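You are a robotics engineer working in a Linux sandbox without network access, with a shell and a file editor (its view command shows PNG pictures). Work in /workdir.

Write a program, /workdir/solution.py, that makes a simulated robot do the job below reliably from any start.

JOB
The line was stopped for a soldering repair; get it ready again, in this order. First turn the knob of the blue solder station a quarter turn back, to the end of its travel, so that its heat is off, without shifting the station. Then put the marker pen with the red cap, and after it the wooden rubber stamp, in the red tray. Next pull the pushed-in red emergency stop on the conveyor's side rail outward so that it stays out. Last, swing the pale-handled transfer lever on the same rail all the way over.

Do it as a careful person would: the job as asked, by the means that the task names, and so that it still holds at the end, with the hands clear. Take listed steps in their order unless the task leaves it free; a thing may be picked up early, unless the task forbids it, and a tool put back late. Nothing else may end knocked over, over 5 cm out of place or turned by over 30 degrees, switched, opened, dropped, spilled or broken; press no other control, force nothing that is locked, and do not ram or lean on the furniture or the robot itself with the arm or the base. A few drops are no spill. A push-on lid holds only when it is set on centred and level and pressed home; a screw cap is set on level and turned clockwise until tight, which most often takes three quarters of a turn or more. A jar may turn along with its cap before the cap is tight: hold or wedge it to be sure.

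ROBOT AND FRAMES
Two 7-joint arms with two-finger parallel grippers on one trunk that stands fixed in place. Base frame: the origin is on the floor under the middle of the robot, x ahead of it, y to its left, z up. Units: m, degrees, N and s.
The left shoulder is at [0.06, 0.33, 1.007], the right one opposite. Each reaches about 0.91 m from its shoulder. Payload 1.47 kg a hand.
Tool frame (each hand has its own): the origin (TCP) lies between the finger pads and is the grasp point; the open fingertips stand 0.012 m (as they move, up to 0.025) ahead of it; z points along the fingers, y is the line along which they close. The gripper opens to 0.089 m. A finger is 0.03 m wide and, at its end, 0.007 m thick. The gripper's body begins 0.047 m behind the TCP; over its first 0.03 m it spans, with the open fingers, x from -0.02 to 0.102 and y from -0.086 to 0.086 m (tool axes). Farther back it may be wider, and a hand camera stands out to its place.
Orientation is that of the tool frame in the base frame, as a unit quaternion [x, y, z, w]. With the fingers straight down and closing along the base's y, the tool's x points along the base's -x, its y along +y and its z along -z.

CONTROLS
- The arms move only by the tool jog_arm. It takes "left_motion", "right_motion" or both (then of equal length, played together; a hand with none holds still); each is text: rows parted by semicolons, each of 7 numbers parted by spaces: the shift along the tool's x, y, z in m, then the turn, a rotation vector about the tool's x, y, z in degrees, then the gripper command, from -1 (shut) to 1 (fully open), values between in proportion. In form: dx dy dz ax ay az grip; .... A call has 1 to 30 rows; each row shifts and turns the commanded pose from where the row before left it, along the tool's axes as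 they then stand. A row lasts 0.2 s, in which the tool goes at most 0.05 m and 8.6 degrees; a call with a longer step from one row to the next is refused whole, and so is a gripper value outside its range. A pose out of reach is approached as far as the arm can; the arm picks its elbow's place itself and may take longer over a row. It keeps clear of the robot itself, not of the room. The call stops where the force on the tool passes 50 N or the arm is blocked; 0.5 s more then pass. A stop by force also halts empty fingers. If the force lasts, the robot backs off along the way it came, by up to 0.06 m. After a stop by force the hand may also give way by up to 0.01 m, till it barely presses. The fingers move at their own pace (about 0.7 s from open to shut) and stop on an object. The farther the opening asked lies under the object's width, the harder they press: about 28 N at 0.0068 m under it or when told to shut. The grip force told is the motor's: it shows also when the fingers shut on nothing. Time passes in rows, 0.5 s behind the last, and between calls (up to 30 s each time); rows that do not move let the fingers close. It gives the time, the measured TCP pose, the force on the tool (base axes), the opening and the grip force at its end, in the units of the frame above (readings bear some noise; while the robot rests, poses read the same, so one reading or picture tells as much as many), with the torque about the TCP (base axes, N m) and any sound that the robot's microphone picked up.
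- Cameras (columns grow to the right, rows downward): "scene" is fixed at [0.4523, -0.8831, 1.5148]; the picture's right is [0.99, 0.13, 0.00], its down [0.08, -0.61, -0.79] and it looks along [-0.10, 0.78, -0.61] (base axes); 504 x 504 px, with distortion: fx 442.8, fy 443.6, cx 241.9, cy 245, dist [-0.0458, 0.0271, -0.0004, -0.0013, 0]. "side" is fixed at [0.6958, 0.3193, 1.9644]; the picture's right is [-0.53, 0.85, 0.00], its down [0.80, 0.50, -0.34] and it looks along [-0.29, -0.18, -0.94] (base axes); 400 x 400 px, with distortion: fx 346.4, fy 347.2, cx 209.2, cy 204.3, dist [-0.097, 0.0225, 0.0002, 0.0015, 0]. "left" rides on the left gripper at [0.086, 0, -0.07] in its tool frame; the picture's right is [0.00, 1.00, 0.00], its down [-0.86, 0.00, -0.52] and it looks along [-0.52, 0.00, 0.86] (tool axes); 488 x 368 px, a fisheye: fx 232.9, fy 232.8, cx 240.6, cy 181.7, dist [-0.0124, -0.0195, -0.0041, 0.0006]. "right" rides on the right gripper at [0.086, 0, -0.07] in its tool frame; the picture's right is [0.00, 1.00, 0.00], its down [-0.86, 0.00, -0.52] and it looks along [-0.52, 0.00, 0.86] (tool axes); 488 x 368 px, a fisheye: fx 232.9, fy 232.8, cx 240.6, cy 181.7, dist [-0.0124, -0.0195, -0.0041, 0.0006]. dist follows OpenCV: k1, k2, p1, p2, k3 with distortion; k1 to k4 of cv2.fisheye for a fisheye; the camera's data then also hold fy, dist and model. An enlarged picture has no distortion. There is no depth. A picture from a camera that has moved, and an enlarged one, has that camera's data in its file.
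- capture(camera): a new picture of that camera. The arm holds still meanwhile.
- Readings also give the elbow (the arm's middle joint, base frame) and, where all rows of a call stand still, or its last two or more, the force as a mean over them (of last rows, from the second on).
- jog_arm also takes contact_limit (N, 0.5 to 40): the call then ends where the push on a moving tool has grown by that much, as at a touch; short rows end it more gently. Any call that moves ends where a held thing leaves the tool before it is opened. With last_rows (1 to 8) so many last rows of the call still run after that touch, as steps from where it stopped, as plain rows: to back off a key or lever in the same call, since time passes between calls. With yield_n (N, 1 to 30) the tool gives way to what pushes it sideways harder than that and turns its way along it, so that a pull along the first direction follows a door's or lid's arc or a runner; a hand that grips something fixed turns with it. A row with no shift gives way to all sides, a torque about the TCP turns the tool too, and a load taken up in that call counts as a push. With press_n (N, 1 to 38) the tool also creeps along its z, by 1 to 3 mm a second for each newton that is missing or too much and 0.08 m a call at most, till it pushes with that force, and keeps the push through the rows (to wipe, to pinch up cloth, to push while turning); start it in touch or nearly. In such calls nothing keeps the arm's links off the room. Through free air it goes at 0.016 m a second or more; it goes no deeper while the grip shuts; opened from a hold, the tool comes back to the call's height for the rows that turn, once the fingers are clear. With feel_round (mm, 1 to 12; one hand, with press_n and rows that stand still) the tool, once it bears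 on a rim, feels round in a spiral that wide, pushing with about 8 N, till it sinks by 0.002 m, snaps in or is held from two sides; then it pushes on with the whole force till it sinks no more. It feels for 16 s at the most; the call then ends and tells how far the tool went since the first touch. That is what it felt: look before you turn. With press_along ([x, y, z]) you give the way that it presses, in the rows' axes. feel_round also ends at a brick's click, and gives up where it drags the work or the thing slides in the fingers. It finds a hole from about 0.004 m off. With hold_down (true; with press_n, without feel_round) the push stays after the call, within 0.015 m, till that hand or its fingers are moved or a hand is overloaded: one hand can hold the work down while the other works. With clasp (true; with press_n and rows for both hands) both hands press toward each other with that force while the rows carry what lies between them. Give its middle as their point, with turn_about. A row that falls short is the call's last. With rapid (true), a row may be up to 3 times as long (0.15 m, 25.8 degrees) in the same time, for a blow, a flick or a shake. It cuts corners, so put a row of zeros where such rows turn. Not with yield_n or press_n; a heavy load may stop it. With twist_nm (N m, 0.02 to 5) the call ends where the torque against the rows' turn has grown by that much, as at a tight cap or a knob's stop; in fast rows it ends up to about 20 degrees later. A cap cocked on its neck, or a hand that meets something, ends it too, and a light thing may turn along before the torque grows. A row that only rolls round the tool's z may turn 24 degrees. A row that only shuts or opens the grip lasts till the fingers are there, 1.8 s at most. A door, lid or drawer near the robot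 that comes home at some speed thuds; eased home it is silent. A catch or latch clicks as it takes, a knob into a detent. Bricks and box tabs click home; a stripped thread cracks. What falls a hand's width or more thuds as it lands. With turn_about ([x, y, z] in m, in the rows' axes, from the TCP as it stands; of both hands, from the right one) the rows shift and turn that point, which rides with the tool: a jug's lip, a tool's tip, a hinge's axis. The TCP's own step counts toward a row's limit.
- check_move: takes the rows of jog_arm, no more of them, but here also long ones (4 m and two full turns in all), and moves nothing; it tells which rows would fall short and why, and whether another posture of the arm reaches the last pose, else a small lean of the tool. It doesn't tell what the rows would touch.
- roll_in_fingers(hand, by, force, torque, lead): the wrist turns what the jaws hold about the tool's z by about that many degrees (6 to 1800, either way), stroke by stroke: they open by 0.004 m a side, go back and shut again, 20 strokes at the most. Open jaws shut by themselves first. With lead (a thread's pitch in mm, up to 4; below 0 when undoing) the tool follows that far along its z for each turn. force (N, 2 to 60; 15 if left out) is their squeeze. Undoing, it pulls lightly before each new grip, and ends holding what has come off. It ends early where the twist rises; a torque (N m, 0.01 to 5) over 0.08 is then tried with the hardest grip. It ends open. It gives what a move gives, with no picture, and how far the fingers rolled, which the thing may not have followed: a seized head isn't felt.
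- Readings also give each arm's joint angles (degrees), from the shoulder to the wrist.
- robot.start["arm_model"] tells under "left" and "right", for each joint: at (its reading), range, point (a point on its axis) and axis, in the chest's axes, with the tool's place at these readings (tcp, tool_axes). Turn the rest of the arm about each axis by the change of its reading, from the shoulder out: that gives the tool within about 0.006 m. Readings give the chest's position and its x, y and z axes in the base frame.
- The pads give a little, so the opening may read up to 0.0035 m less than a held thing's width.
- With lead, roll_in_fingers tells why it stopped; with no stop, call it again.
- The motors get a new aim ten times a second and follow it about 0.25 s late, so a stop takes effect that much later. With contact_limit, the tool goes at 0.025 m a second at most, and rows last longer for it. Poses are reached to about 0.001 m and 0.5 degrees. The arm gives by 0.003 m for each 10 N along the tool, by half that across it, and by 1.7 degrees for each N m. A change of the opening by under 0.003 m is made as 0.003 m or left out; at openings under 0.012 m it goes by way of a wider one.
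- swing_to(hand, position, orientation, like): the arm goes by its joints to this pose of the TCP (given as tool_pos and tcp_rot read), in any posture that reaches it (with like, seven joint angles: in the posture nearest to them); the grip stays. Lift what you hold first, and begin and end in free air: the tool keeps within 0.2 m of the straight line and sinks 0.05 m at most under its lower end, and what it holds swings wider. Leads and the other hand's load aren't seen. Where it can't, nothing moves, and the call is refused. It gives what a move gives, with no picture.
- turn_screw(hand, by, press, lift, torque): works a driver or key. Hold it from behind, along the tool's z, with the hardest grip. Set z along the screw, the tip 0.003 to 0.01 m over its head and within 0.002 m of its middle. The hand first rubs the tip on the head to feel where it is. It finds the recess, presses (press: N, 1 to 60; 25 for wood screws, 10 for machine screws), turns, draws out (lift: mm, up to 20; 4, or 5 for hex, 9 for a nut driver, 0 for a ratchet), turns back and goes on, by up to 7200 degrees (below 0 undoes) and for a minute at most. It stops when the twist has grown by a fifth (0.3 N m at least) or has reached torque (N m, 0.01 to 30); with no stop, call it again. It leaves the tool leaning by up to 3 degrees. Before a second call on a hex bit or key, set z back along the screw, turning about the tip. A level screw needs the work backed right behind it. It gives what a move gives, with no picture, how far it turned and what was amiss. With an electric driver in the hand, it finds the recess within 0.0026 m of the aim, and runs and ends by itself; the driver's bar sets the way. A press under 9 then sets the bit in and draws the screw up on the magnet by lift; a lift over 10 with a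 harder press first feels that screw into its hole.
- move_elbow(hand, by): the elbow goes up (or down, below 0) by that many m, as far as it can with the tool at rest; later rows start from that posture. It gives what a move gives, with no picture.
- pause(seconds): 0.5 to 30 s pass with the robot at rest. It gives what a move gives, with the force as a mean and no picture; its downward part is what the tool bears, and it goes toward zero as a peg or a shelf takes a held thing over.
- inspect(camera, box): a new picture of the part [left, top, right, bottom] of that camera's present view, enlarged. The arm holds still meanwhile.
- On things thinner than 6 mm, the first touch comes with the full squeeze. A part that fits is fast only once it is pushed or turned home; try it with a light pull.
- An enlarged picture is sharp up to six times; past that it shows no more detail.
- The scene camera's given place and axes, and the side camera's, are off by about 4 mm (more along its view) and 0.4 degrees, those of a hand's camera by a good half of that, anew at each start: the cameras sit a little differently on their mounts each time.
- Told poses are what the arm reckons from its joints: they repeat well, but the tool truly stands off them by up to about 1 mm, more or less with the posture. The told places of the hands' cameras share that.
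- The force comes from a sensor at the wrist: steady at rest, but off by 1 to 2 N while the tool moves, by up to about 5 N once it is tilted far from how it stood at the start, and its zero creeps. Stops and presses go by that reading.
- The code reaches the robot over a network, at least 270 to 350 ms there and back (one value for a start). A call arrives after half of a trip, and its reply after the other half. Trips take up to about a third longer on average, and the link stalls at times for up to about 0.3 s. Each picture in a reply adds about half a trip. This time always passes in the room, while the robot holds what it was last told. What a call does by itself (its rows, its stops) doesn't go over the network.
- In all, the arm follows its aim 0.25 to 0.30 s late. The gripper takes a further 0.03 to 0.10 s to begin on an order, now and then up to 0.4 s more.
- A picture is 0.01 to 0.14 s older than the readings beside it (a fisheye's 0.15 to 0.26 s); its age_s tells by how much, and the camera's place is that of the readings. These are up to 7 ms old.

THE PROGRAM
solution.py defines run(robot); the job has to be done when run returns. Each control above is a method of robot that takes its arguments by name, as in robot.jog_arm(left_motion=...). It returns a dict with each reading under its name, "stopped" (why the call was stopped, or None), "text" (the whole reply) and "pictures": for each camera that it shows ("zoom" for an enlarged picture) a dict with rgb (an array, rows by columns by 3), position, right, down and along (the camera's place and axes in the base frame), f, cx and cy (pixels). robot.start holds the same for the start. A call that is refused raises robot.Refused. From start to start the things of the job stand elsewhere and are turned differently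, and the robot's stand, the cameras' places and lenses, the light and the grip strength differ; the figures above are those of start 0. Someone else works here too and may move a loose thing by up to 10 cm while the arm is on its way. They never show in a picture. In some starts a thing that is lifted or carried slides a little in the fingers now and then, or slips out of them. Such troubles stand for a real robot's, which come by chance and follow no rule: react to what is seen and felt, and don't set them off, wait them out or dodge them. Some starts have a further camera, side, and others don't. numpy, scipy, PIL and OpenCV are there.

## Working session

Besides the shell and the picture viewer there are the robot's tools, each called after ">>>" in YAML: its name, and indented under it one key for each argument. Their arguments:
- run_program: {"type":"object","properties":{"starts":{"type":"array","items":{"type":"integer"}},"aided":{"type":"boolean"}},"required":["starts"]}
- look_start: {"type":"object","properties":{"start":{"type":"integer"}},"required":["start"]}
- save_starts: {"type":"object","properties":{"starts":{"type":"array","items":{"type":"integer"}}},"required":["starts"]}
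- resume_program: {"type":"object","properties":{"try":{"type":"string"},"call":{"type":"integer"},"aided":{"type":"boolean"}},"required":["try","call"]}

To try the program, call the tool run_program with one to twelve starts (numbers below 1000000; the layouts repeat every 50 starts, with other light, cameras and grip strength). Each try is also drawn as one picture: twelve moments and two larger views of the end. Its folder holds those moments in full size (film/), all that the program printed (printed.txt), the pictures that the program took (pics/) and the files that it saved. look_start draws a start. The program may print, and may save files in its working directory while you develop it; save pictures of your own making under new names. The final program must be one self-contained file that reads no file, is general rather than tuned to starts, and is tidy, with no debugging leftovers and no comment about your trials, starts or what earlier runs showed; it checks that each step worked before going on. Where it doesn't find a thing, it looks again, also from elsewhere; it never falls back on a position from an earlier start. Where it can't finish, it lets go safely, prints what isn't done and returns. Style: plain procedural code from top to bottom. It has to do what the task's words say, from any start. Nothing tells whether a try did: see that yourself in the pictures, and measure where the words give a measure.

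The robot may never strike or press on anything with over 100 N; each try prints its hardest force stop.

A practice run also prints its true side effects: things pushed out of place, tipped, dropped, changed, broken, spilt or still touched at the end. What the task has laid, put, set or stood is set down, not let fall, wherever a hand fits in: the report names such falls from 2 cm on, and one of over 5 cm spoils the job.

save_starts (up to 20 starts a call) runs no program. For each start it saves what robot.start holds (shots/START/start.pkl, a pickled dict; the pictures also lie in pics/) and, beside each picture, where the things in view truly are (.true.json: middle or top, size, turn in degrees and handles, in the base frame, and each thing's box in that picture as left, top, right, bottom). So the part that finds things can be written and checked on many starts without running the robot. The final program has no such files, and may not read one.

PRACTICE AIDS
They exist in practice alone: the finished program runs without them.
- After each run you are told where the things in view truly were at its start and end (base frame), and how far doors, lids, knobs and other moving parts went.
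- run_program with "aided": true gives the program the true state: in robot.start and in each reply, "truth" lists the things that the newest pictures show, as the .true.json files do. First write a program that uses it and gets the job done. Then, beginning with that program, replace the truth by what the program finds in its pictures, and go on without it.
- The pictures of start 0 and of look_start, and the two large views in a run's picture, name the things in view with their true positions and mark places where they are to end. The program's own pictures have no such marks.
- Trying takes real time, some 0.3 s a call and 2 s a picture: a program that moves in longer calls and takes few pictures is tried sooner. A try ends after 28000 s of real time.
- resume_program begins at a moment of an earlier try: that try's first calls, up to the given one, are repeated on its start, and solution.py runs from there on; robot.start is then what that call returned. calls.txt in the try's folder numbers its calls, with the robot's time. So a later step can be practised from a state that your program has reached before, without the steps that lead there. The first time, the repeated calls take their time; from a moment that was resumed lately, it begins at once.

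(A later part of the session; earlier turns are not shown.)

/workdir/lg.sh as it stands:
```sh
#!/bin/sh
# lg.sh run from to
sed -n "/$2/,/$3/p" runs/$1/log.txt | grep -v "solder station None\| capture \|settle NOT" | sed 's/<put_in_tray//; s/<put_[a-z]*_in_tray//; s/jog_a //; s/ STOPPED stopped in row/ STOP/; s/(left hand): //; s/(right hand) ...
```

View /workdir/v/a.png

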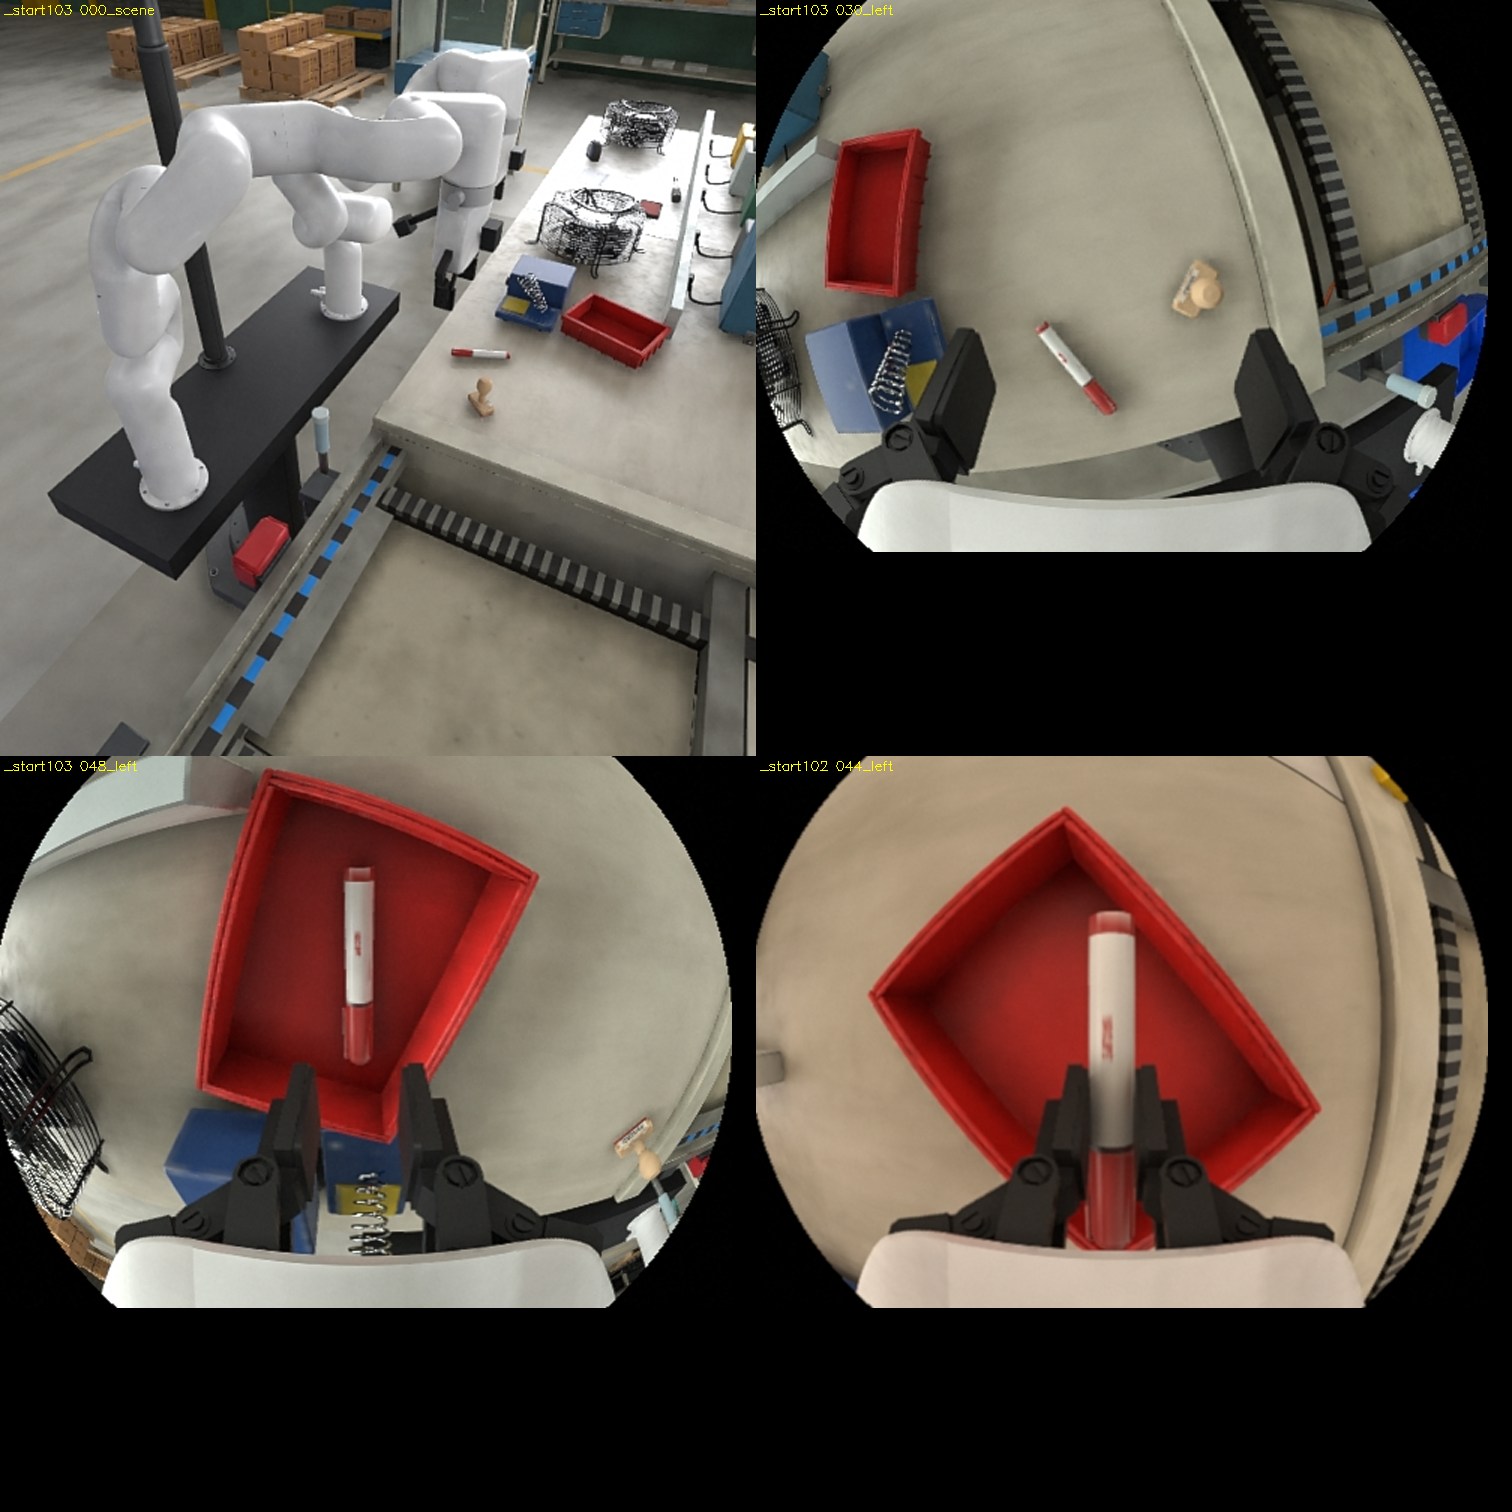

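>>> run_program:
  starts: [107,108,109,110,111,112,113,114,115,116,117,118]
  aided: true

```text
start 107: the program ran to its end; ended at 170 s after 77 calls; force stops 0; side effects: none; picture: runs/016_start107/film.png
truly, at the start (base frame, m): solder station heat knob middle [0.381, 0.478, 0.793], turned to 90.0 degrees (shut 0.0, open 270.0); marker pen middle [0.416, 0.154, 0.774], turned 4.0 degrees; red reject tray top [0.617, 0.113, 0.769], turned -62.0 degrees; rubber stamp middle [0.43, -0.001, 0.803], turned -8.0 degrees; emergency stop middle [0.25, -0.48, 0.774], slid to 0.012 (shut 0.0, open 0.012); transfer lever middle [0.238, -0.26, 0.822], turned to 0.0 degrees (shut 0.0, open 50.0); red reject tray middle [0.617, 0.113, 0.79], turned -62.0 degrees
truly, at the end (base frame, m): solder station heat knob middle [0.38, 0.476, 0.793], turned to 0.0 degrees (shut 0.0, open 270.0); marker pen middle [0.607, 0.106, 0.778], turned -42.0 degrees; red reject tray top [0.617, 0.113, 0.769], turned -62.0 degrees; rubber stamp middle [0.626, 0.149, 0.807], turned -25.0 degrees; emergency stop middle [0.25, -0.48, 0.786], slid to 0.0001 (shut 0.0, open 0.012); transfer lever middle [0.238, -0.167, 0.778], turned to 50.0 degrees (shut 0.0, open 50.0); solder station middle [0.462, 0.429, 0.833], turned -90.0 degrees; small axial fan middle [0.52, 0.82, 0.843], turned 110.0 degrees; fan impeller middle [0.52, 0.82, 0.811], turned to -0.0 degrees (shut 0.0, open 360.0)
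truly, parts that move: solder station heat knob turns from 0 (shut) to 270 (open) degrees: 90 at the start, -0 to 90 on the way, 0 at the end; emergency stop slides from 0 (shut) to 12 (open) mm: 12 at the start, -0 to 12 on the way, 0.1 at the end; transfer lever turns from 0 (shut) to 50 (open) degrees: 0 at the start, 0 to 50 on the way, 50 at the end; fan impeller turns from 0 (shut) to 360 (open) degrees: -0 at the start, -0 to -0 on the way, -0 at the end

start 108: the program ran to its end; ended at 162 s after 76 calls; force stops 0; side effects: none; picture: runs/016_start108/film.png
truly, at the start (base frame, m): solder station heat knob middle [0.381, 0.478, 0.793], turned to 90.0 degrees (shut 0.0, open 270.0); marker pen middle [0.373, 0.035, 0.774], turned 119.0 degrees; red reject tray top [0.682, 0.366, 0.769], turned 55.0 degrees; rubber stamp middle [0.591, 0.057, 0.803], turned -152.0 degrees; emergency stop middle [0.25, -0.48, 0.774], slid to 0.012 (shut 0.0, open 0.012); transfer lever middle [0.238, -0.26, 0.822], turned to 0.0 degrees (shut 0.0, open 50.0)
truly, at the end (base frame, m): solder station heat knob middle [0.38, 0.477, 0.793], turned to 0.0 degrees (shut 0.0, open 270.0); marker pen middle [0.693, 0.378, 0.778], turned -165.0 degrees; red reject tray top [0.682, 0.366, 0.769], turned 55.0 degrees; rubber stamp middle [0.665, 0.318, 0.807], turned 179.0 degrees; emergency stop middle [0.25, -0.48, 0.786], slid to 0.0 (shut 0.0, open 0.012); transfer lever middle [0.238, -0.167, 0.778], turned to 50.0 degrees (shut 0.0, open 50.0); solder station middle [0.462, 0.43, 0.833], turned -90.0 degrees; red reject tray middle [0.682, 0.366, 0.79], turned 55.0 degrees; small axial fan middle [0.52, 0.82, 0.843], turned 110.0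 degrees; fan impeller middle [0.52, 0.82, 0.811], turned to -0.0 degrees (shut 0.0, open 360.0)
truly, parts that move: solder station heat knob turns from 0 (shut) to 270 (open) degrees: 90 at the start, -0 to 90 on the way, 0 at the end; emergency stop slides from 0 (shut) to 12 (open) mm: 12 at the start, -0 to 12 on the way, 0 at the end; transfer lever turns from 0 (shut) to 50 (open) degrees: 0 at the start, 0 to 50 on the way, 50 at the end; fan impeller turns from 0 (shut) to 360 (open) degrees: -0 at the start, -0 to -0 on the way, -0 at the end

start 109: the program ran to its end; ended at 181 s after 88 calls; force stops 0; side effects: none; picture: runs/016_start109/film.png
truly, at the start (base frame, m): solder station heat knob middle [0.431, 0.528, 0.793], turned to 90.0 degrees (shut 0.0, open 270.0); marker pen middle [0.449, 0.215, 0.774], turned -31.0 degrees; red reject tray top [0.668, 0.177, 0.769], turned -83.0 degrees; rubber stamp middle [0.496, 0.105, 0.803], turned 77.0 degrees; emergency stop middle [0.3, -0.43, 0.774], slid to 0.012 (shut 0.0, open 0.012); transfer lever middle [0.288, -0.21, 0.822], turned to 0.0 degrees (shut 0.0, open 50.0); red reject tray middle [0.668, 0.177, 0.79], turned -83.0 degrees
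truly, at the end (base frame, m): solder station heat knob middle [0.43, 0.527, 0.793], turned to 0.0 degrees (shut 0.0, open 270.0); marker pen middle [0.669, 0.162, 0.778], turned -43.0 degrees; red reject tray top [0.669, 0.177, 0.769], turned -83.0 degrees; rubber stamp middle [0.673, 0.233, 0.785], turned -111.0 degrees; emergency stop middle [0.3, -0.43, 0.786], slid to 0.0 (shut 0.0, open 0.012); transfer lever middle [0.288, -0.117, 0.778], turned to 50.0 degrees (shut 0.0, open 50.0); solder station middle [0.512, 0.48, 0.833], turned -90.0 degrees; red reject tray middle [0.669, 0.177, 0.79], turned -83.0 degrees; small axial fan middle [0.57, 0.87, 0.843], turned 110.0 degrees
truly, parts that move: solder station heat knob turns from 0 (shut) to 270 (open) degrees: 90 at the start, -0 to 90.2 on the way, 0 at the end; emergency stop slides from 0 (shut) to 12 (open) mm: 12 at the start, -0 to 12 on the way, 0 at the end; transfer lever turns from 0 (shut) to 50 (open) degrees: 0 at the start, 0 to 50 on the way, 50 at the end; fan impeller turns from 0 (shut) to 360 (open) degrees: -0 at the start, -0 to -0 on the way, -0 at the end

start 110: the program ran to its end; ended at 188 s after 90 calls; force stops 0; side effects: none; picture: runs/016_start110/film.png
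truly, at the start (base frame, m): solder station heat knob middle [0.43, 0.528, 0.793], turned to 90.0 degrees (shut 0.0, open 270.0); marker pen middle [0.416, 0.105, 0.774], turned -113.0 degrees; red reject tray top [0.623, 0.243, 0.769], turned -97.0 degrees; rubber stamp middle [0.767, 0.051, 0.803], turned -145.0 degrees; emergency stop middle [0.3, -0.43, 0.774], slid to 0.012 (shut 0.0, open 0.012); transfer lever middle [0.288, -0.21, 0.822], turned to 0.0 degrees (shut 0.0, open 50.0); red reject tray middle [0.623, 0.243, 0.79], turned -97.0 degrees
truly, at the end (base frame, m): solder station heat knob middle [0.43, 0.528, 0.793], turned to 0.0 degrees (shut 0.0, open 270.0); marker pen middle [0.621, 0.228, 0.779], turned -58.0 degrees; red reject tray top [0.623, 0.243, 0.769], turned -97.0 degrees; rubber stamp middle [0.653, 0.288, 0.807], turned -98.0 degrees; emergency stop middle [0.3, -0.43, 0.786], slid to 0.0 (shut 0.0, open 0.012); transfer lever middle [0.288, -0.116, 0.778], turned to 50.0 degrees (shut 0.0, open 50.0); solder station middle [0.511, 0.48, 0.833], turned -90.0 degrees; red reject tray middle [0.623, 0.243, 0.79], turned -97.0 degrees; small axial fan middle [0.57, 0.87, 0.843], turned 110.0 degrees
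truly, parts that move: solder station heat knob turns from 0 (shut) to 270 (open) degrees: 90 at the start, -0 to 90.1 on the way, 0 at the end; emergency stop slides from 0 (shut) to 12 (open) mm: 12 at the start, -0 to 12 on the way, 0 at the end; transfer lever turns from 0 (shut) to 50 (open) degrees: 0 at the start, 0 to 50 on the way, 50 at the end; fan impeller turns from 0 (shut) to 360 (open) degrees: -0 at the start, -0 to -0 on the way, -0 at the end

start 111: the program ran to its end; ended at 169 s after 78 calls; force stops 0; side effects: none; picture: runs/016_start111/film.png
truly, at the start (base frame, m): solder station heat knob middle [0.431, 0.528, 0.793], turned to 90.0 degrees (shut 0.0, open 270.0); marker pen middle [0.487, 0.239, 0.774], turned -141.0 degrees; red reject tray top [0.722, 0.326, 0.769], turned 34.0 degrees; rubber stamp middle [0.62, 0.167, 0.803], turned -6.0 degrees; emergency stop middle [0.3, -0.43, 0.774], slid to 0.012 (shut 0.0, open 0.012); transfer lever middle [0.288, -0.21, 0.822], turned to 0.0 degrees (shut 0.0, open 50.0); solder station middle [0.512, 0.48, 0.833], turned -90.0 degrees; red reject tray middle [0.722, 0.326, 0.79], turned 34.0 degrees
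truly, at the end (base frame, m): solder station heat knob middle [0.43, 0.527, 0.793], turned to 0.0 degrees (shut 0.0, open 270.0); marker pen middle [0.715, 0.336, 0.778], turned -125.0 degrees; red reject tray top [0.722, 0.326, 0.769], turned 34.0 degrees; rubber stamp middle [0.776, 0.333, 0.807], turned 31.0 degrees; emergency stop middle [0.3, -0.43, 0.786], slid to 0.0 (shut 0.0, open 0.012); transfer lever middle [0.288, -0.117, 0.778], turned to 50.0 degrees (shut 0.0, open 50.0); solder station middle [0.512, 0.479, 0.833], turned -90.0 degrees; red reject tray middle [0.722, 0.326, 0.79], turned 34.0 degrees; small axial fan middle [0.57, 0.87, 0.843], turned 110.0 degrees
truly, parts that move: solder station heat knob turns from 0 (shut) to 270 (open) degrees: 90 at the start, -0 to 90.2 on the way, 0 at the end; emergency stop slides from 0 (shut) to 12 (open) mm: 12 at the start, -0 to 12 on the way, 0 at the end; transfer lever turns from 0 (shut) to 50 (open) degrees: 0 at the start, 0 to 50 on the way, 50 at the end; fan impeller turns from 0 (shut) to 360 (open) degrees: -0 at the start, -0 to -0 on the way, -0 at the end

start 112: the program ran to its end; ended at 169 s after 77 calls; force stops 0; side effects: none; picture: runs/016_start112/film.png
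truly, at the start (base frame, m): solder station heat knob middle [0.381, 0.478, 0.793], turned to 90.0 degrees (shut 0.0, open 270.0); marker pen middle [0.372, -0.028, 0.774], turned 155.0 degrees; red reject tray top [0.826, 0.248, 0.769], turned 133.0 degrees; rubber stamp middle [0.526, -0.015, 0.803], turned 38.0 degrees; emergency stop middle [0.25, -0.48, 0.774], slid to 0.012 (shut 0.0, open 0.012); transfer lever middle [0.238, -0.26, 0.822], turned to 0.0 degrees (shut 0.0, open 50.0); solder station middle [0.462, 0.43, 0.833], turned -90.0 degrees
truly, at the end (base frame, m): solder station heat knob middle [0.38, 0.477, 0.793], turned to 0.0 degrees (shut 0.0, open 270.0); marker pen middle [0.817, 0.258, 0.778], turned 172.0 degrees; red reject tray top [0.826, 0.248, 0.769], turned 132.0 degrees; rubber stamp middle [0.851, 0.202, 0.807], turned 12.0 degrees; emergency stop middle [0.25, -0.48, 0.786], slid to 0.0 (shut 0.0, open 0.012); transfer lever middle [0.238, -0.167, 0.778], turned to 50.0 degrees (shut 0.0, open 50.0); solder station middle [0.461, 0.43, 0.833], turned -90.0 degrees; small axial fan middle [0.52, 0.82, 0.843], turned 110.0 degrees; red reject tray middle [0.826, 0.248, 0.79], turned 132.0 degrees; fan impeller middle [0.52, 0.82, 0.811], turned to -0.0 degrees (shut 0.0, open 360.0)
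truly, parts that move: solder station heat knob turns from 0 (shut) to 270 (open) degrees: 90 at the start, -0 to 90 on the way, 0 at the end; emergency stop slides from 0 (shut) to 12 (open) mm: 12 at the start, 0 to 12 on the way, 0 at the end; transfer lever turns from 0 (shut) to 50 (open) degrees: 0 at the start, 0 to 50 on the way, 50 at the end; fan impeller turns from 0 (shut) to 360 (open) degrees: -0 at the start, -0 to -0 on the way, -0 at the end

start 113: the program ran to its end; ended at 164 s after 77 calls; force stops 0; side effects: none; picture: runs/016_start113/film.png
truly, at the start (base frame, m): solder station heat knob middle [0.38, 0.528, 0.793], turned to 90.0 degrees (shut 0.0, open 270.0); marker pen middle [0.427, 0.27, 0.774], turned -7.0 degrees; red reject tray top [0.729, 0.378, 0.769], turned 166.0 degrees; rubber stamp middle [0.502, 0.177, 0.803], turned 93.0 degrees; emergency stop middle [0.25, -0.43, 0.774], slid to 0.012 (shut 0.0, open 0.012); transfer lever middle [0.238, -0.21, 0.822], turned to 0.0 degrees (shut 0.0, open 50.0); solder station middle [0.462, 0.48, 0.833], turned -90.0 degrees
truly, at the end (base frame, m): solder station heat knob middle [0.38, 0.527, 0.793], turned to 0.0 degrees (shut 0.0, open 270.0); marker pen middle [0.733, 0.387, 0.778], turned 6.0 degrees; red reject tray top [0.729, 0.378, 0.769], turned 166.0 degrees; rubber stamp middle [0.772, 0.342, 0.807], turned 164.0 degrees; emergency stop middle [0.25, -0.43, 0.786], slid to 0.0 (shut 0.0, open 0.012); transfer lever middle [0.238, -0.116, 0.778], turned to 50.0 degrees (shut 0.0, open 50.0); solder station middle [0.462, 0.48, 0.833], turned -90.0 degrees; red reject tray middle [0.729, 0.378, 0.79], turned 166.0 degrees
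truly, parts that move: solder station heat knob turns from 0 (shut) to 270 (open) degrees: 90 at the start, -0 to 90.3 on the way, 0 at the end; emergency stop slides from 0 (shut) to 12 (open) mm: 12 at the start, -0 to 12 on the way, 0 at the end; transfer lever turns from 0 (shut) to 50 (open) degrees: 0 at the start, 0 to 50 on the way, 50 at the end; fan impeller turns from 0 (shut) to 360 (open) degrees: -0 at the start, -0 to -0 on the way, -0 at the end

start 114: the program ran to its end; ended at 167 s after 77 calls; force stops 0; side effects: none; picture: runs/016_start114/film.png
truly, at the start (base frame, m): solder station heat knob middle [0.431, 0.578, 0.793], turned to 90.0 degrees (shut 0.0, open 270.0); marker pen middle [0.452, 0.208, 0.774], turned -112.0 degrees; red reject tray top [0.75, 0.325, 0.769], turned -81.0 degrees; rubber stamp middle [0.607, 0.112, 0.803], turned -136.0 degrees; emergency stop middle [0.3, -0.38, 0.774], slid to 0.012 (shut 0.0, open 0.012); transfer lever middle [0.288, -0.16, 0.822], turned to 0.0 degrees (shut 0.0, open 50.0); solder station middle [0.512, 0.53, 0.833], turned -90.0 degrees
truly, at the end (base frame, m): solder station heat knob middle [0.43, 0.577, 0.793], turned to 0.0 degrees (shut 0.0, open 270.0); marker pen middle [0.762, 0.33, 0.778], turned -101.0 degrees; red reject tray top [0.75, 0.325, 0.769], turned -81.0 degrees; rubber stamp middle [0.721, 0.354, 0.807], turned -111.0 degrees; emergency stop middle [0.3, -0.38, 0.786], slid to 0.0001 (shut 0.0, open 0.012); transfer lever middle [0.288, -0.067, 0.778], turned to 50.0 degrees (shut 0.0, open 50.0); solder station middle [0.512, 0.53, 0.833], turned -90.0 degrees; red reject tray middle [0.75, 0.325, 0.79], turned -81.0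 degrees
truly, parts that move: solder station heat knob turns from 0 (shut) to 270 (open) degrees: 90 at the start, -0 to 90.4 on the way, 0 at the end; emergency stop slides from 0 (shut) to 12 (open) mm: 12 at the start, 0 to 12 on the way, 0.1 at the end; transfer lever turns from 0 (shut) to 50 (open) degrees: 0 at the start, 0 to 50 on the way, 50 at the end; fan impeller turns from 0 (shut) to 360 (open) degrees: -0 at the start, -0 to -0 on the way, -0 at the end

start 115: the program ran to its end; ended at 88 s after 40 calls; force stops 0; side effects: transfer valve lever was not taken as far as it goes; picture: runs/016_start115/film.png
truly, at the start (base frame, m): solder station heat knob middle [0.43, 0.478, 0.793], turned to 90.0 degrees (shut 0.0, open 270.0); marker pen middle [0.368, 0.179, 0.774], turned -84.0 degrees; red reject tray top [0.723, 0.149, 0.769], turned 113.0 degrees; rubber stamp middle [0.422, 0.037, 0.803], turned -69.0 degrees; emergency stop middle [0.3, -0.48, 0.774], slid to 0.012 (shut 0.0, open 0.012); transfer lever middle [0.288, -0.26, 0.822], turned to 0.0 degrees (shut 0.0, open 50.0)
truly, at the end (base frame, m): solder station heat knob middle [0.43, 0.477, 0.793], turned to 0.0 degrees (shut 0.0, open 270.0); marker pen middle [0.711, 0.141, 0.778], turned -47.0 degrees; red reject tray top [0.723, 0.149, 0.769], turned 113.0 degrees; rubber stamp middle [0.422, 0.037, 0.803], turned -69.0 degrees; emergency stop middle [0.3, -0.48, 0.774], slid to 0.012 (shut 0.0, open 0.012); transfer lever middle [0.288, -0.26, 0.822], turned to 0.0 degrees (shut 0.0, open 50.0); red reject tray middle [0.723, 0.149, 0.79], turned 113.0 degrees; solder station middle [0.511, 0.43, 0.833], turned -90.0 degrees
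truly, parts that move: solder station heat knob turns from 0 (shut) to 270 (open) degrees: 90 at the start, -0 to 90.2 on the way, 0 at the end; emergency stop slides from 0 (shut) to 12 (open) mm: 12 at the start, 12 to 12 on the way, 12 at the end; transfer lever turns from 0 (shut) to 50 (open) degrees: 0 at the start, 0 to 0 on the way, 0 at the end; fan impeller turns from 0 (shut) to 360 (open) degrees: -0 at the start, -0 to -0 on the way, -0 at the end
Stopped: the hand has no way to bring the stamp into the tray. Not done: put the stamp in the tray; pull the emergency stop out; swing the lever over

start 116: the program ran to its end; ended at 169 s after 77 calls; force stops 0; side effects: none; picture: runs/016_start116/film.png
truly, at the start (base frame, m): solder station heat knob middle [0.43, 0.528, 0.793], turned to 90.0 degrees (shut 0.0, open 270.0); marker pen middle [0.39, 0.304, 0.774], turned 91.0 degrees; red reject tray top [0.829, 0.207, 0.769], turned 169.0 degrees; rubber stamp middle [0.677, 0.039, 0.803], turned 157.0 degrees; emergency stop middle [0.3, -0.43, 0.774], slid to 0.012 (shut 0.0, open 0.012); transfer lever middle [0.288, -0.21, 0.822], turned to 0.0 degrees (shut 0.0, open 50.0); solder station middle [0.512, 0.48, 0.833], turned -90.0 degrees
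truly, at the end (base frame, m): solder station heat knob middle [0.43, 0.527, 0.793], turned to 0.0 degrees (shut 0.0, open 270.0); marker pen middle [0.831, 0.199, 0.778], turned 150.0 degrees; red reject tray top [0.829, 0.207, 0.769], turned 169.0 degrees; rubber stamp middle [0.863, 0.225, 0.807], turned 140.0 degrees; emergency stop middle [0.3, -0.43, 0.786], slid to 0.0 (shut 0.0, open 0.012); transfer lever middle [0.288, -0.116, 0.778], turned to 50.0 degrees (shut 0.0, open 50.0); solder station middle [0.512, 0.48, 0.833], turned -90.0 degrees; small axial fan middle [0.57, 0.87, 0.843], turned 110.0 degrees
truly, parts that move: solder station heat knob turns from 0 (shut) to 270 (open) degrees: 90 at the start, -0 to 90.1 on the way, 0 at the end; emergency stop slides from 0 (shut) to 12 (open) mm: 12 at the start, -0 to 12 on the way, 0 at the end; transfer lever turns from 0 (shut) to 50 (open) degrees: 0 at the start, 0 to 50 on the way, 50 at the end; fan impeller turns from 0 (shut) to 360 (open) degrees: -0 at the start, -0 to -0 on the way, -0 at the end

start 117: the program ran to its end; ended at 163 s after 77 calls; force stops 0; side effects: none; picture: runs/016_start117/film.png
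truly, at the start (base frame, m): solder station heat knob middle [0.43, 0.528, 0.793], turned to 90.0 degrees (shut 0.0, open 270.0); marker pen middle [0.56, 0.138, 0.774], turned -67.0 degrees; red reject tray top [0.824, 0.249, 0.769], turned 77.0 degrees; rubber stamp middle [0.433, 0.169, 0.803], turned 104.0 degrees; emergency stop middle [0.3, -0.43, 0.774], slid to 0.012 (shut 0.0, open 0.012); transfer lever middle [0.288, -0.21, 0.822], turned to 0.0 degrees (shut 0.0, open 50.0); solder station middle [0.512, 0.48, 0.833], turned -90.0 degrees
truly, at the end (base frame, m): solder station heat knob middle [0.43, 0.527, 0.793], turned to 0.0 degrees (shut 0.0, open 270.0); marker pen middle [0.822, 0.235, 0.778], turned 37.0 degrees; red reject tray top [0.824, 0.249, 0.769], turned 77.0 degrees; rubber stamp middle [0.81, 0.301, 0.807], turned 77.0 degrees; emergency stop middle [0.3, -0.43, 0.786], slid to 0.0001 (shut 0.0, open 0.012); transfer lever middle [0.288, -0.116, 0.778], turned to 50.0 degrees (shut 0.0, open 50.0); solder station middle [0.512, 0.48, 0.833], turned -90.0 degrees; red reject tray middle [0.824, 0.249, 0.79], turned 77.0 degrees; small axial fan middle [0.57, 0.87, 0.843], turned 110.0 degrees
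truly, parts that move: solder station heat knob turns from 0 (shut) to 270 (open) degrees: 90 at the start, -0 to 90.1 on the way, 0 at the end; emergency stop slides from 0 (shut) to 12 (open) mm: 12 at the start, -0 to 12 on the way, 0.1 at the end; transfer lever turns from 0 (shut) to 50 (open) degrees: 0 at the start, 0 to 50 on the way, 50 at the end; fan impeller turns from 0 (shut) to 360 (open) degrees: -0 at the start, -0 to -0 on the way, -0 at the end

start 118: the program ran to its end; ended at 170 s after 77 calls; force stops 0; side effects: none; picture: runs/016_start118/film.png
truly, at the start (base frame, m): solder station heat knob middle [0.43, 0.528, 0.793], turned to 90.0 degrees (shut 0.0, open 270.0); marker pen middle [0.356, 0.315, 0.774], turned 106.0 degrees; red reject tray top [0.735, 0.34, 0.769], turned 96.0 degrees; rubber stamp middle [0.466, 0.238, 0.803], turned 134.0 degrees; emergency stop middle [0.3, -0.43, 0.774], slid to 0.012 (shut 0.0, open 0.012); transfer lever middle [0.288, -0.21, 0.822], turned to 0.0 degrees (shut 0.0, open 50.0); solder station middle [0.512, 0.48, 0.833], turned -90.0 degrees
truly, at the end (base frame, m): solder station heat knob middle [0.43, 0.528, 0.793], turned to 0.0 degrees (shut 0.0, open 270.0); marker pen middle [0.725, 0.339, 0.778], turned 116.0 degrees; red reject tray top [0.735, 0.34, 0.769], turned 96.0 degrees; rubber stamp middle [0.754, 0.388, 0.807], turned 93.0 degrees; emergency stop middle [0.3, -0.43, 0.786], slid to 0.0 (shut 0.0, open 0.012); transfer lever middle [0.288, -0.116, 0.778], turned to 50.0 degrees (shut 0.0, open 50.0); solder station middle [0.511, 0.48, 0.833], turned -90.0 degrees; red reject tray middle [0.735, 0.34, 0.79], turned 96.0 degrees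; small axial fan middle [0.57, 0.87, 0.843], turned 110.0 degrees
truly, parts that move: solder station heat knob turns from 0 (shut) to 270 (open) degrees: 90 at the start, -0 to 90.4 on the way, 0 at the end; emergency stop slides from 0 (shut) to 12 (open) mm: 12 at the start, -0 to 12 on the way, 0 at the end; transfer lever turns from 0 (shut) to 50 (open) degrees: 0 at the start, 0 to 50 on the way, 50 at the end; fan impeller turns from 0 (shut) to 360 (open) degrees: -0 at the start, -0 to -0 on the way, -0 at the end
```

```bash
cd /workdir && ./lg.sh 016_start115 "Done: turn" XXX | cut -c1-260 | tail -60
```

```text
Done: turn the heat off
 21 t 45.2 l r10 withdraw<swing p[0.3355, 0.5942, 1.0668] F[0.1, -0.1, -0.2] w0.0889
 22 t 49.2 l swing r1 swing p[0.5238, 0.2055, 1.0664] F[0.0, 0.1, -0.2] w0.0885 TRUTH tray=[[0.723, 0.149, 0.79], 113.0, 0]
       confirm tray [0.7238 0.1513 0.7662] yaw 113.0 err [0.8 2.3] like 0.97
       confirm marker [0.3697 0.1797 0.7752] yaw -84.0 err [1.7 0.7] like 0.92
       confirm stamp None like 0.40
       spot stamp [ 0.804  -0.1416  0.7962] yaw -166.5 LYING err [ 382.  -178.6] like 0.55
       plan w17/41 tilt 0 twist -71 at [0.7123 0.1466 0.7967] in tray [0.0001 0.0124 0.0305]
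 24 t 56.8 l r21 travel<pick p[0.3695, 0.18, 0.9227] F[0.1, 0.1, 0.1] w0.0407
       spot marker [0.3698 0.1794 0.7752] yaw -84.5 err [1.8 0.4] like 0.91
       plan w17/41 tilt 0 twist -71 at [0.7123 0.1466 0.7967] in tray [0.0001 0.0124 0.0305]
 26 t 59.9 l r6 travel<pick p[0.3692, 0.1791, 0.843] F[0.1, -0.1, 0.1] w0.0407
       confirm marker [0.3693 0.1799 0.7752] yaw -84.5 err [1.3 0.9] like 0.89
 28 t 64.9 l r18 close_in<pick p[0.3687, 0.1793, 0.789] F[0.2, -0.1, 0.0] w0.0407 STOP 18 touch 
 29 t 66.0 l r1 close_in<pick p[0.3688, 0.1793, 0.7921] F[0.1, 0.0, -0.1] w0.0407
 30 t 67.6 l r2 set_fingers<pick p[0.3688, 0.1793, 0.7919] F[0.0, -0.2, -0.1] w0.0167 TRUTH pen=[[0.368, 0.179, 0.774], -84.0, 1]
       plan w17/0 tilt 0 twist -31 at [0.7134 0.1451 0.7962] in tray [-0.0017  0.012   0.031 ]
 31 t 72.6 l r20 travel<deliver p[0.7133, 0.1441, 0.8617] F[0.1, 0.1, -0.3] w0.0167 TRUTH pen=[[0.713, 0.144, 0.844], -47.0, 1]
       look IN HAND off by (tool axes) [ 0.5  0.9 -0.3] yaw -47 vs -47.0 tilt 1
       confirm tray [0.7225 0.1481 0.7652] yaw 113.0 err [-0.5 -0.9] like 0.91
 33 t 77.0 l r15 lower<deliver p[0.7115, 0.1411, 0.804] F[0.2, 0.0, -0.3] w0.0163 TRUTH pen=[[0.711, 0.141, 0.786], -47.0, 1]
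 34 t 79.4 l r8 lower<deliver p[0.712, 0.1416, 0.7959] F[0.3, -0.1, 0.4] w0.0163 STOP 8 touch TRUTH pen=[[0.711, 0.142, 0.778], -47.0, 1]
 35 t 80.8 l r2 set_fingers<let_go p[0.712, 0.1416, 0.7959] F[0.2, -0.1, 0.0] w0.0296 TRUTH pen=[[0.711, 0.141, 0.778], -47.0, 0]
 36 t 82.6 l r5 withdraw p[0.712, 0.1411, 0.9156] F[0.2, 0.1, -0.4] w0.0296
       confirm tray [0.7228 0.1489 0.7652] yaw 113.2 err [-0.2 -0.1] like 0.97
       spot marker [0.7105 0.1454 0.7782] yaw -47.0 err [-0.5  4.4] like 0.79
Done: put the marker in the tray
       plan None
       plan None
       plan None
       plan None
       plan None
       nudges NUDGES 0
Stopped: the hand has no way to bring the stamp into the tray. Not done: put the stamp in the tray; pull the emergency stop out; swing the lever over
 38 t 85.7 l r2 set_fingers<stand_down p[0.7119, 0.1411, 0.9153] F[0.0, -0.1, -0.4] w0.0445
 39 t 87.0 l r2 withdraw<stand_down p[0.7115, 0.1411, 0.9654] F[0.0, -0.3, -0.2] w0.0445
 40 t 88.2 r r2 set_fingers<stand_down p[0.3303, -0.5193, 1.0652] F[0.1, 0.1, 0.4] w0.0889
```

```bash
cd /workdir && cat src/e_move.py
```

```text
# ---------------------------------------------------------------- moving

def require(condition, trouble):
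    if not condition:
        raise RuntimeError(trouble)


def pose_of(rig, hand):
    rotation = Rotation.from_quat(rig.readings[hand + "_tcp_rot"]).as_matrix()
    return np.array(rig.readings[hand + "_tool_pos"]), rotation


def force_on(rig, hand):
    return np.array(rig.readings[hand + "_ft_force"])


def holds(rig, hand, width):
    return abs(rig.readings[hand + "_gripper_width"] - width) < 0.005


def settle(rig, hand, reply, goal):
    """Takes in a move's readings and tells whether the hand got to its goal."""
    rig.readings.update(reply)
    actual = pose_of(rig, hand)
    arrived = (not reply["stopped"] and length(turn_between(goal[1], actual[1])) < 3
               and length(goal[0] - actual[0]) < 0.0025 + 0.0004 * length(force_on(rig, hand)))
    rig.aim[hand] = goal if arrived else actual
    return arrived


def eased(steps):
    """Shares of a move, row by row, easing in and out and at no time faster than that many even steps."""
    times = np.linspace(0, 1, int(1.5 * steps) + 2)[1:]
    return times * times * (3 - 2 * times)


def glide(start, goal, step=0.04, spin=0.0):
    """Poses from start to goal, with spin degrees of the turn made about the vertical."""
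    tilt = turn_between(turn(Z, spin) @ start[1], goal[1])
    return [(start[0] + share * (goal[0] - start[0]),
             Rotation.from_rotvec(share * tilt, degrees=True).as_matrix() @ turn(Z, share * spin) @ start[1])
            for share in eased(max(length(goal[0] - start[0]) / step, (abs(spin) + length(tilt)) / 8))]


def follow(rig, hand, poses, **limits):
    """Moves a hand through the poses; tells whether it got to the last one."""
    grip = min(1, 2 * rig.opening[hand] / OPEN - 1)
    for index in range(0, len(poses), 30):
        stretch, rows = poses[index:index + 30], []
        for first, second in zip([rig.aim[hand], *stretch], stretch):
            shift, rotation = relative(first, second)
            rows.append(" ".join(f"{value:.6f}" for value in (*shift, *turn_between(LEVEL, rotation), grip)))
        reply = rig.robot.jog_arm(**{hand + "_motion": ";".join(rows)}, **limits)
        if not settle(rig, hand, reply, stretch[-1]):
            return False
    return True


def go(rig, hand, goal, step=0.04, **limits):
    return follow(rig, hand, glide(rig.aim[hand], goal, step), **limits)


def reach(rig, hand, goal):
    """A move through free air that has to end at or close to its goal."""
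    if not go(rig, hand, goal):
        go(rig, hand, goal, contact_limit=8)
    require(length(goal[0] - rig.aim[hand][0]) < 0.015, f"the {hand} arm can't get where it should")


def set_fingers(rig, hand, opening):
    rig.opening[hand] = opening
    follow(rig, hand, [rig.aim[hand]] * 2)


def drawn_up(rig, hand, pose, height):
    """A tool pose drawn back along the fingers to at least that height over the bench, and in to the arm's reach."""
    pose = backed(pose, max(0, (pose[0][2] - rig.bench - height) / pose[1][2, 2]))
    arm = wrist_of(hand, pose) - SHOULDERS[hand]
    excess = max(0, 1 - np.sqrt(0.635 ** 2 - arm[2] ** 2) / length(arm[:2]))
    return pose[0] - excess * arm * [1, 1, 0], pose[1]


def withdraw(rig, hand, height):
    """Draws a hand up; where a joint's stop holds it back, also over to the side of its shoulder."""
    goal = drawn_up(rig, hand, rig.aim[hand], height)
    if rig.aim[hand][0][2] < goal[0][2] - 0.01 and not go(rig, hand, goal) and rig.aim[hand][0][2] < goal[0][2] - 0.01:
        reach(rig, hand, (goal[0] + (SHOULDERS[hand] - goal[0]) * Y / 2, goal[1]))


def swing(rig, hand, goal, posture=None):
    """Takes a hand to a pose by its joints, high over the work and by default with the elbow up."""
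    withdraw(rig, hand, SWING_HEIGHT)
    high = drawn_up(rig, hand, goal, SWING_HEIGHT)
    arm, twist = wound(hand, high)
    side = 1 if hand == "left" else -1
    posture = posture or [-side * arm, -10, 0, 120, 0, 85, side * twist]
    try:
        reply = rig.robot.swing_to(hand=hand, position=high[0].tolist(), like=[float(angle) for angle in posture],
                                   orientation=Rotation.from_matrix(high[1]).as_quat().tolist())
    except rig.robot.Refused:
        reply = None
    if not (reply and settle(rig, hand, reply, high)):
        reach(rig, hand, high)
    if length(goal[0] - high[0]) > 0.01:
        reach(rig, hand, goal)


def unwind(rig):
    """Lifts the left hand high and gives the arm, which may have wound itself up, its usual posture again."""
    swing(rig, "left", drawn_up(rig, "left", rig.aim["left"], SWING_HEIGHT))


def travel(rig, goal):
    """Takes the left hand and its load up, across and down, high enough to clear what is on the bench."""
    start, fingers, load = rig.aim["left"], finger_points(rig.opening["left"]), None
    if rig.load:
        load = rig.load.name
        fingers = np.vstack([fingers, inward(rig.load.pose, KINDS[load].points)])
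    spin = sum(wound("left", goal)) - sum(wound("left", start))
    tallest = max(outward(rig.things[name], KINDS[name].points)[:, 2].max()
                  for name in ("tray", *HANDLES) if name != load)
    for height in tallest + np.arange(0.02, 0.14, 0.015):
        first, last = (raised(pose, max(0, height - outward(pose, fingers)[:, 2].min())) for pose in (start, goal))
        across = glide(first, last, 0.035, spin)
        if all(clearance(rig, arm_points(pose, fingers), load) > 0.018 for pose in across):
            break
    return follow(rig, "left", glide(start, first, 0.03) + across + glide(last, goal, 0.03))


# ---------------------------------------------------------------- looking

def look(rig, hand, enlarged=False):
    """A new picture from a hand's camera, or an enlarged one of the middle of its view."""
    camera = rig.cameras[hand]
    if enlarged:
        box = [int(place) + side for side in (-70, 70) for place in camera.middle]
        picture = rig.robot.inspect(camera=hand, box=box)["pictures"]["zoom"]
    else:
        picture = rig.robot.capture(camera=hand)["pictures"][hand]
    return prepare(picture, pose_of(rig, hand), camera, rig.readings[hand + "_gripper_width"])


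def survey(rig, hand, picture, sought=None, lost=False):
    """Tells whether the picture shows the sought thing, and notes its place and, on the bench, the others'.
    A thing is looked for near where it was; only if it is new or lost, also in the hand's whole field.
    The others are looked for anew only where the picture speaks against their last place."""
    middle, half_width = FIELDS[hand]
    shown = False
    for name in ON_BENCH if hand == "left" else [sought]:
        if rig.load and name == rig.load.name:
            continue
        last, pose = rig.things.get(name), None
        if last and name != sought:
            mark = likeness(views_of([picture], name, last), KINDS[name].parts, last, least_share=0.7)
            if mark < 0:
                continue
            pose = confirm([picture], name, last) or (last if mark > LIKE_ENOUGH else None)
        if last and not pose:
            pose = spot(picture, name, rig, last, 0.22)
        if not pose and (not last or (lost and name == sought)):
            pose = spot(picture, name, rig, (middle, LEVEL), half_width)
        if pose:
            rig.things[name], shown = pose, shown or name == sought
    return shown


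def vantage(rig, hand, number):
    """One of a hand's high poses from which to look over its part of the room."""
    arm, distance, heading, pitch = VANTAGES[hand][number]
    position = SHOULDERS[hand] + distance * turn(Z, arm) @ X
    return np.array([*position[:2], rig.bench + SWING_HEIGHT]), facing(heading, pitch)


def find(rig, hand, name):
    """Looks for a thing from where the hand is and then from elsewhere; gives the picture that shows it."""
    for number in range(len(VANTAGES[hand]) + 1):
        if number:
            swing(rig, hand, vantage(rig, hand, number - 1))
        picture = look(rig, hand)
        if survey(rig, hand, picture, name, lost=number > 0):
            return picture
    raise RuntimeError(f"the {name} is nowhere to be seen")
```

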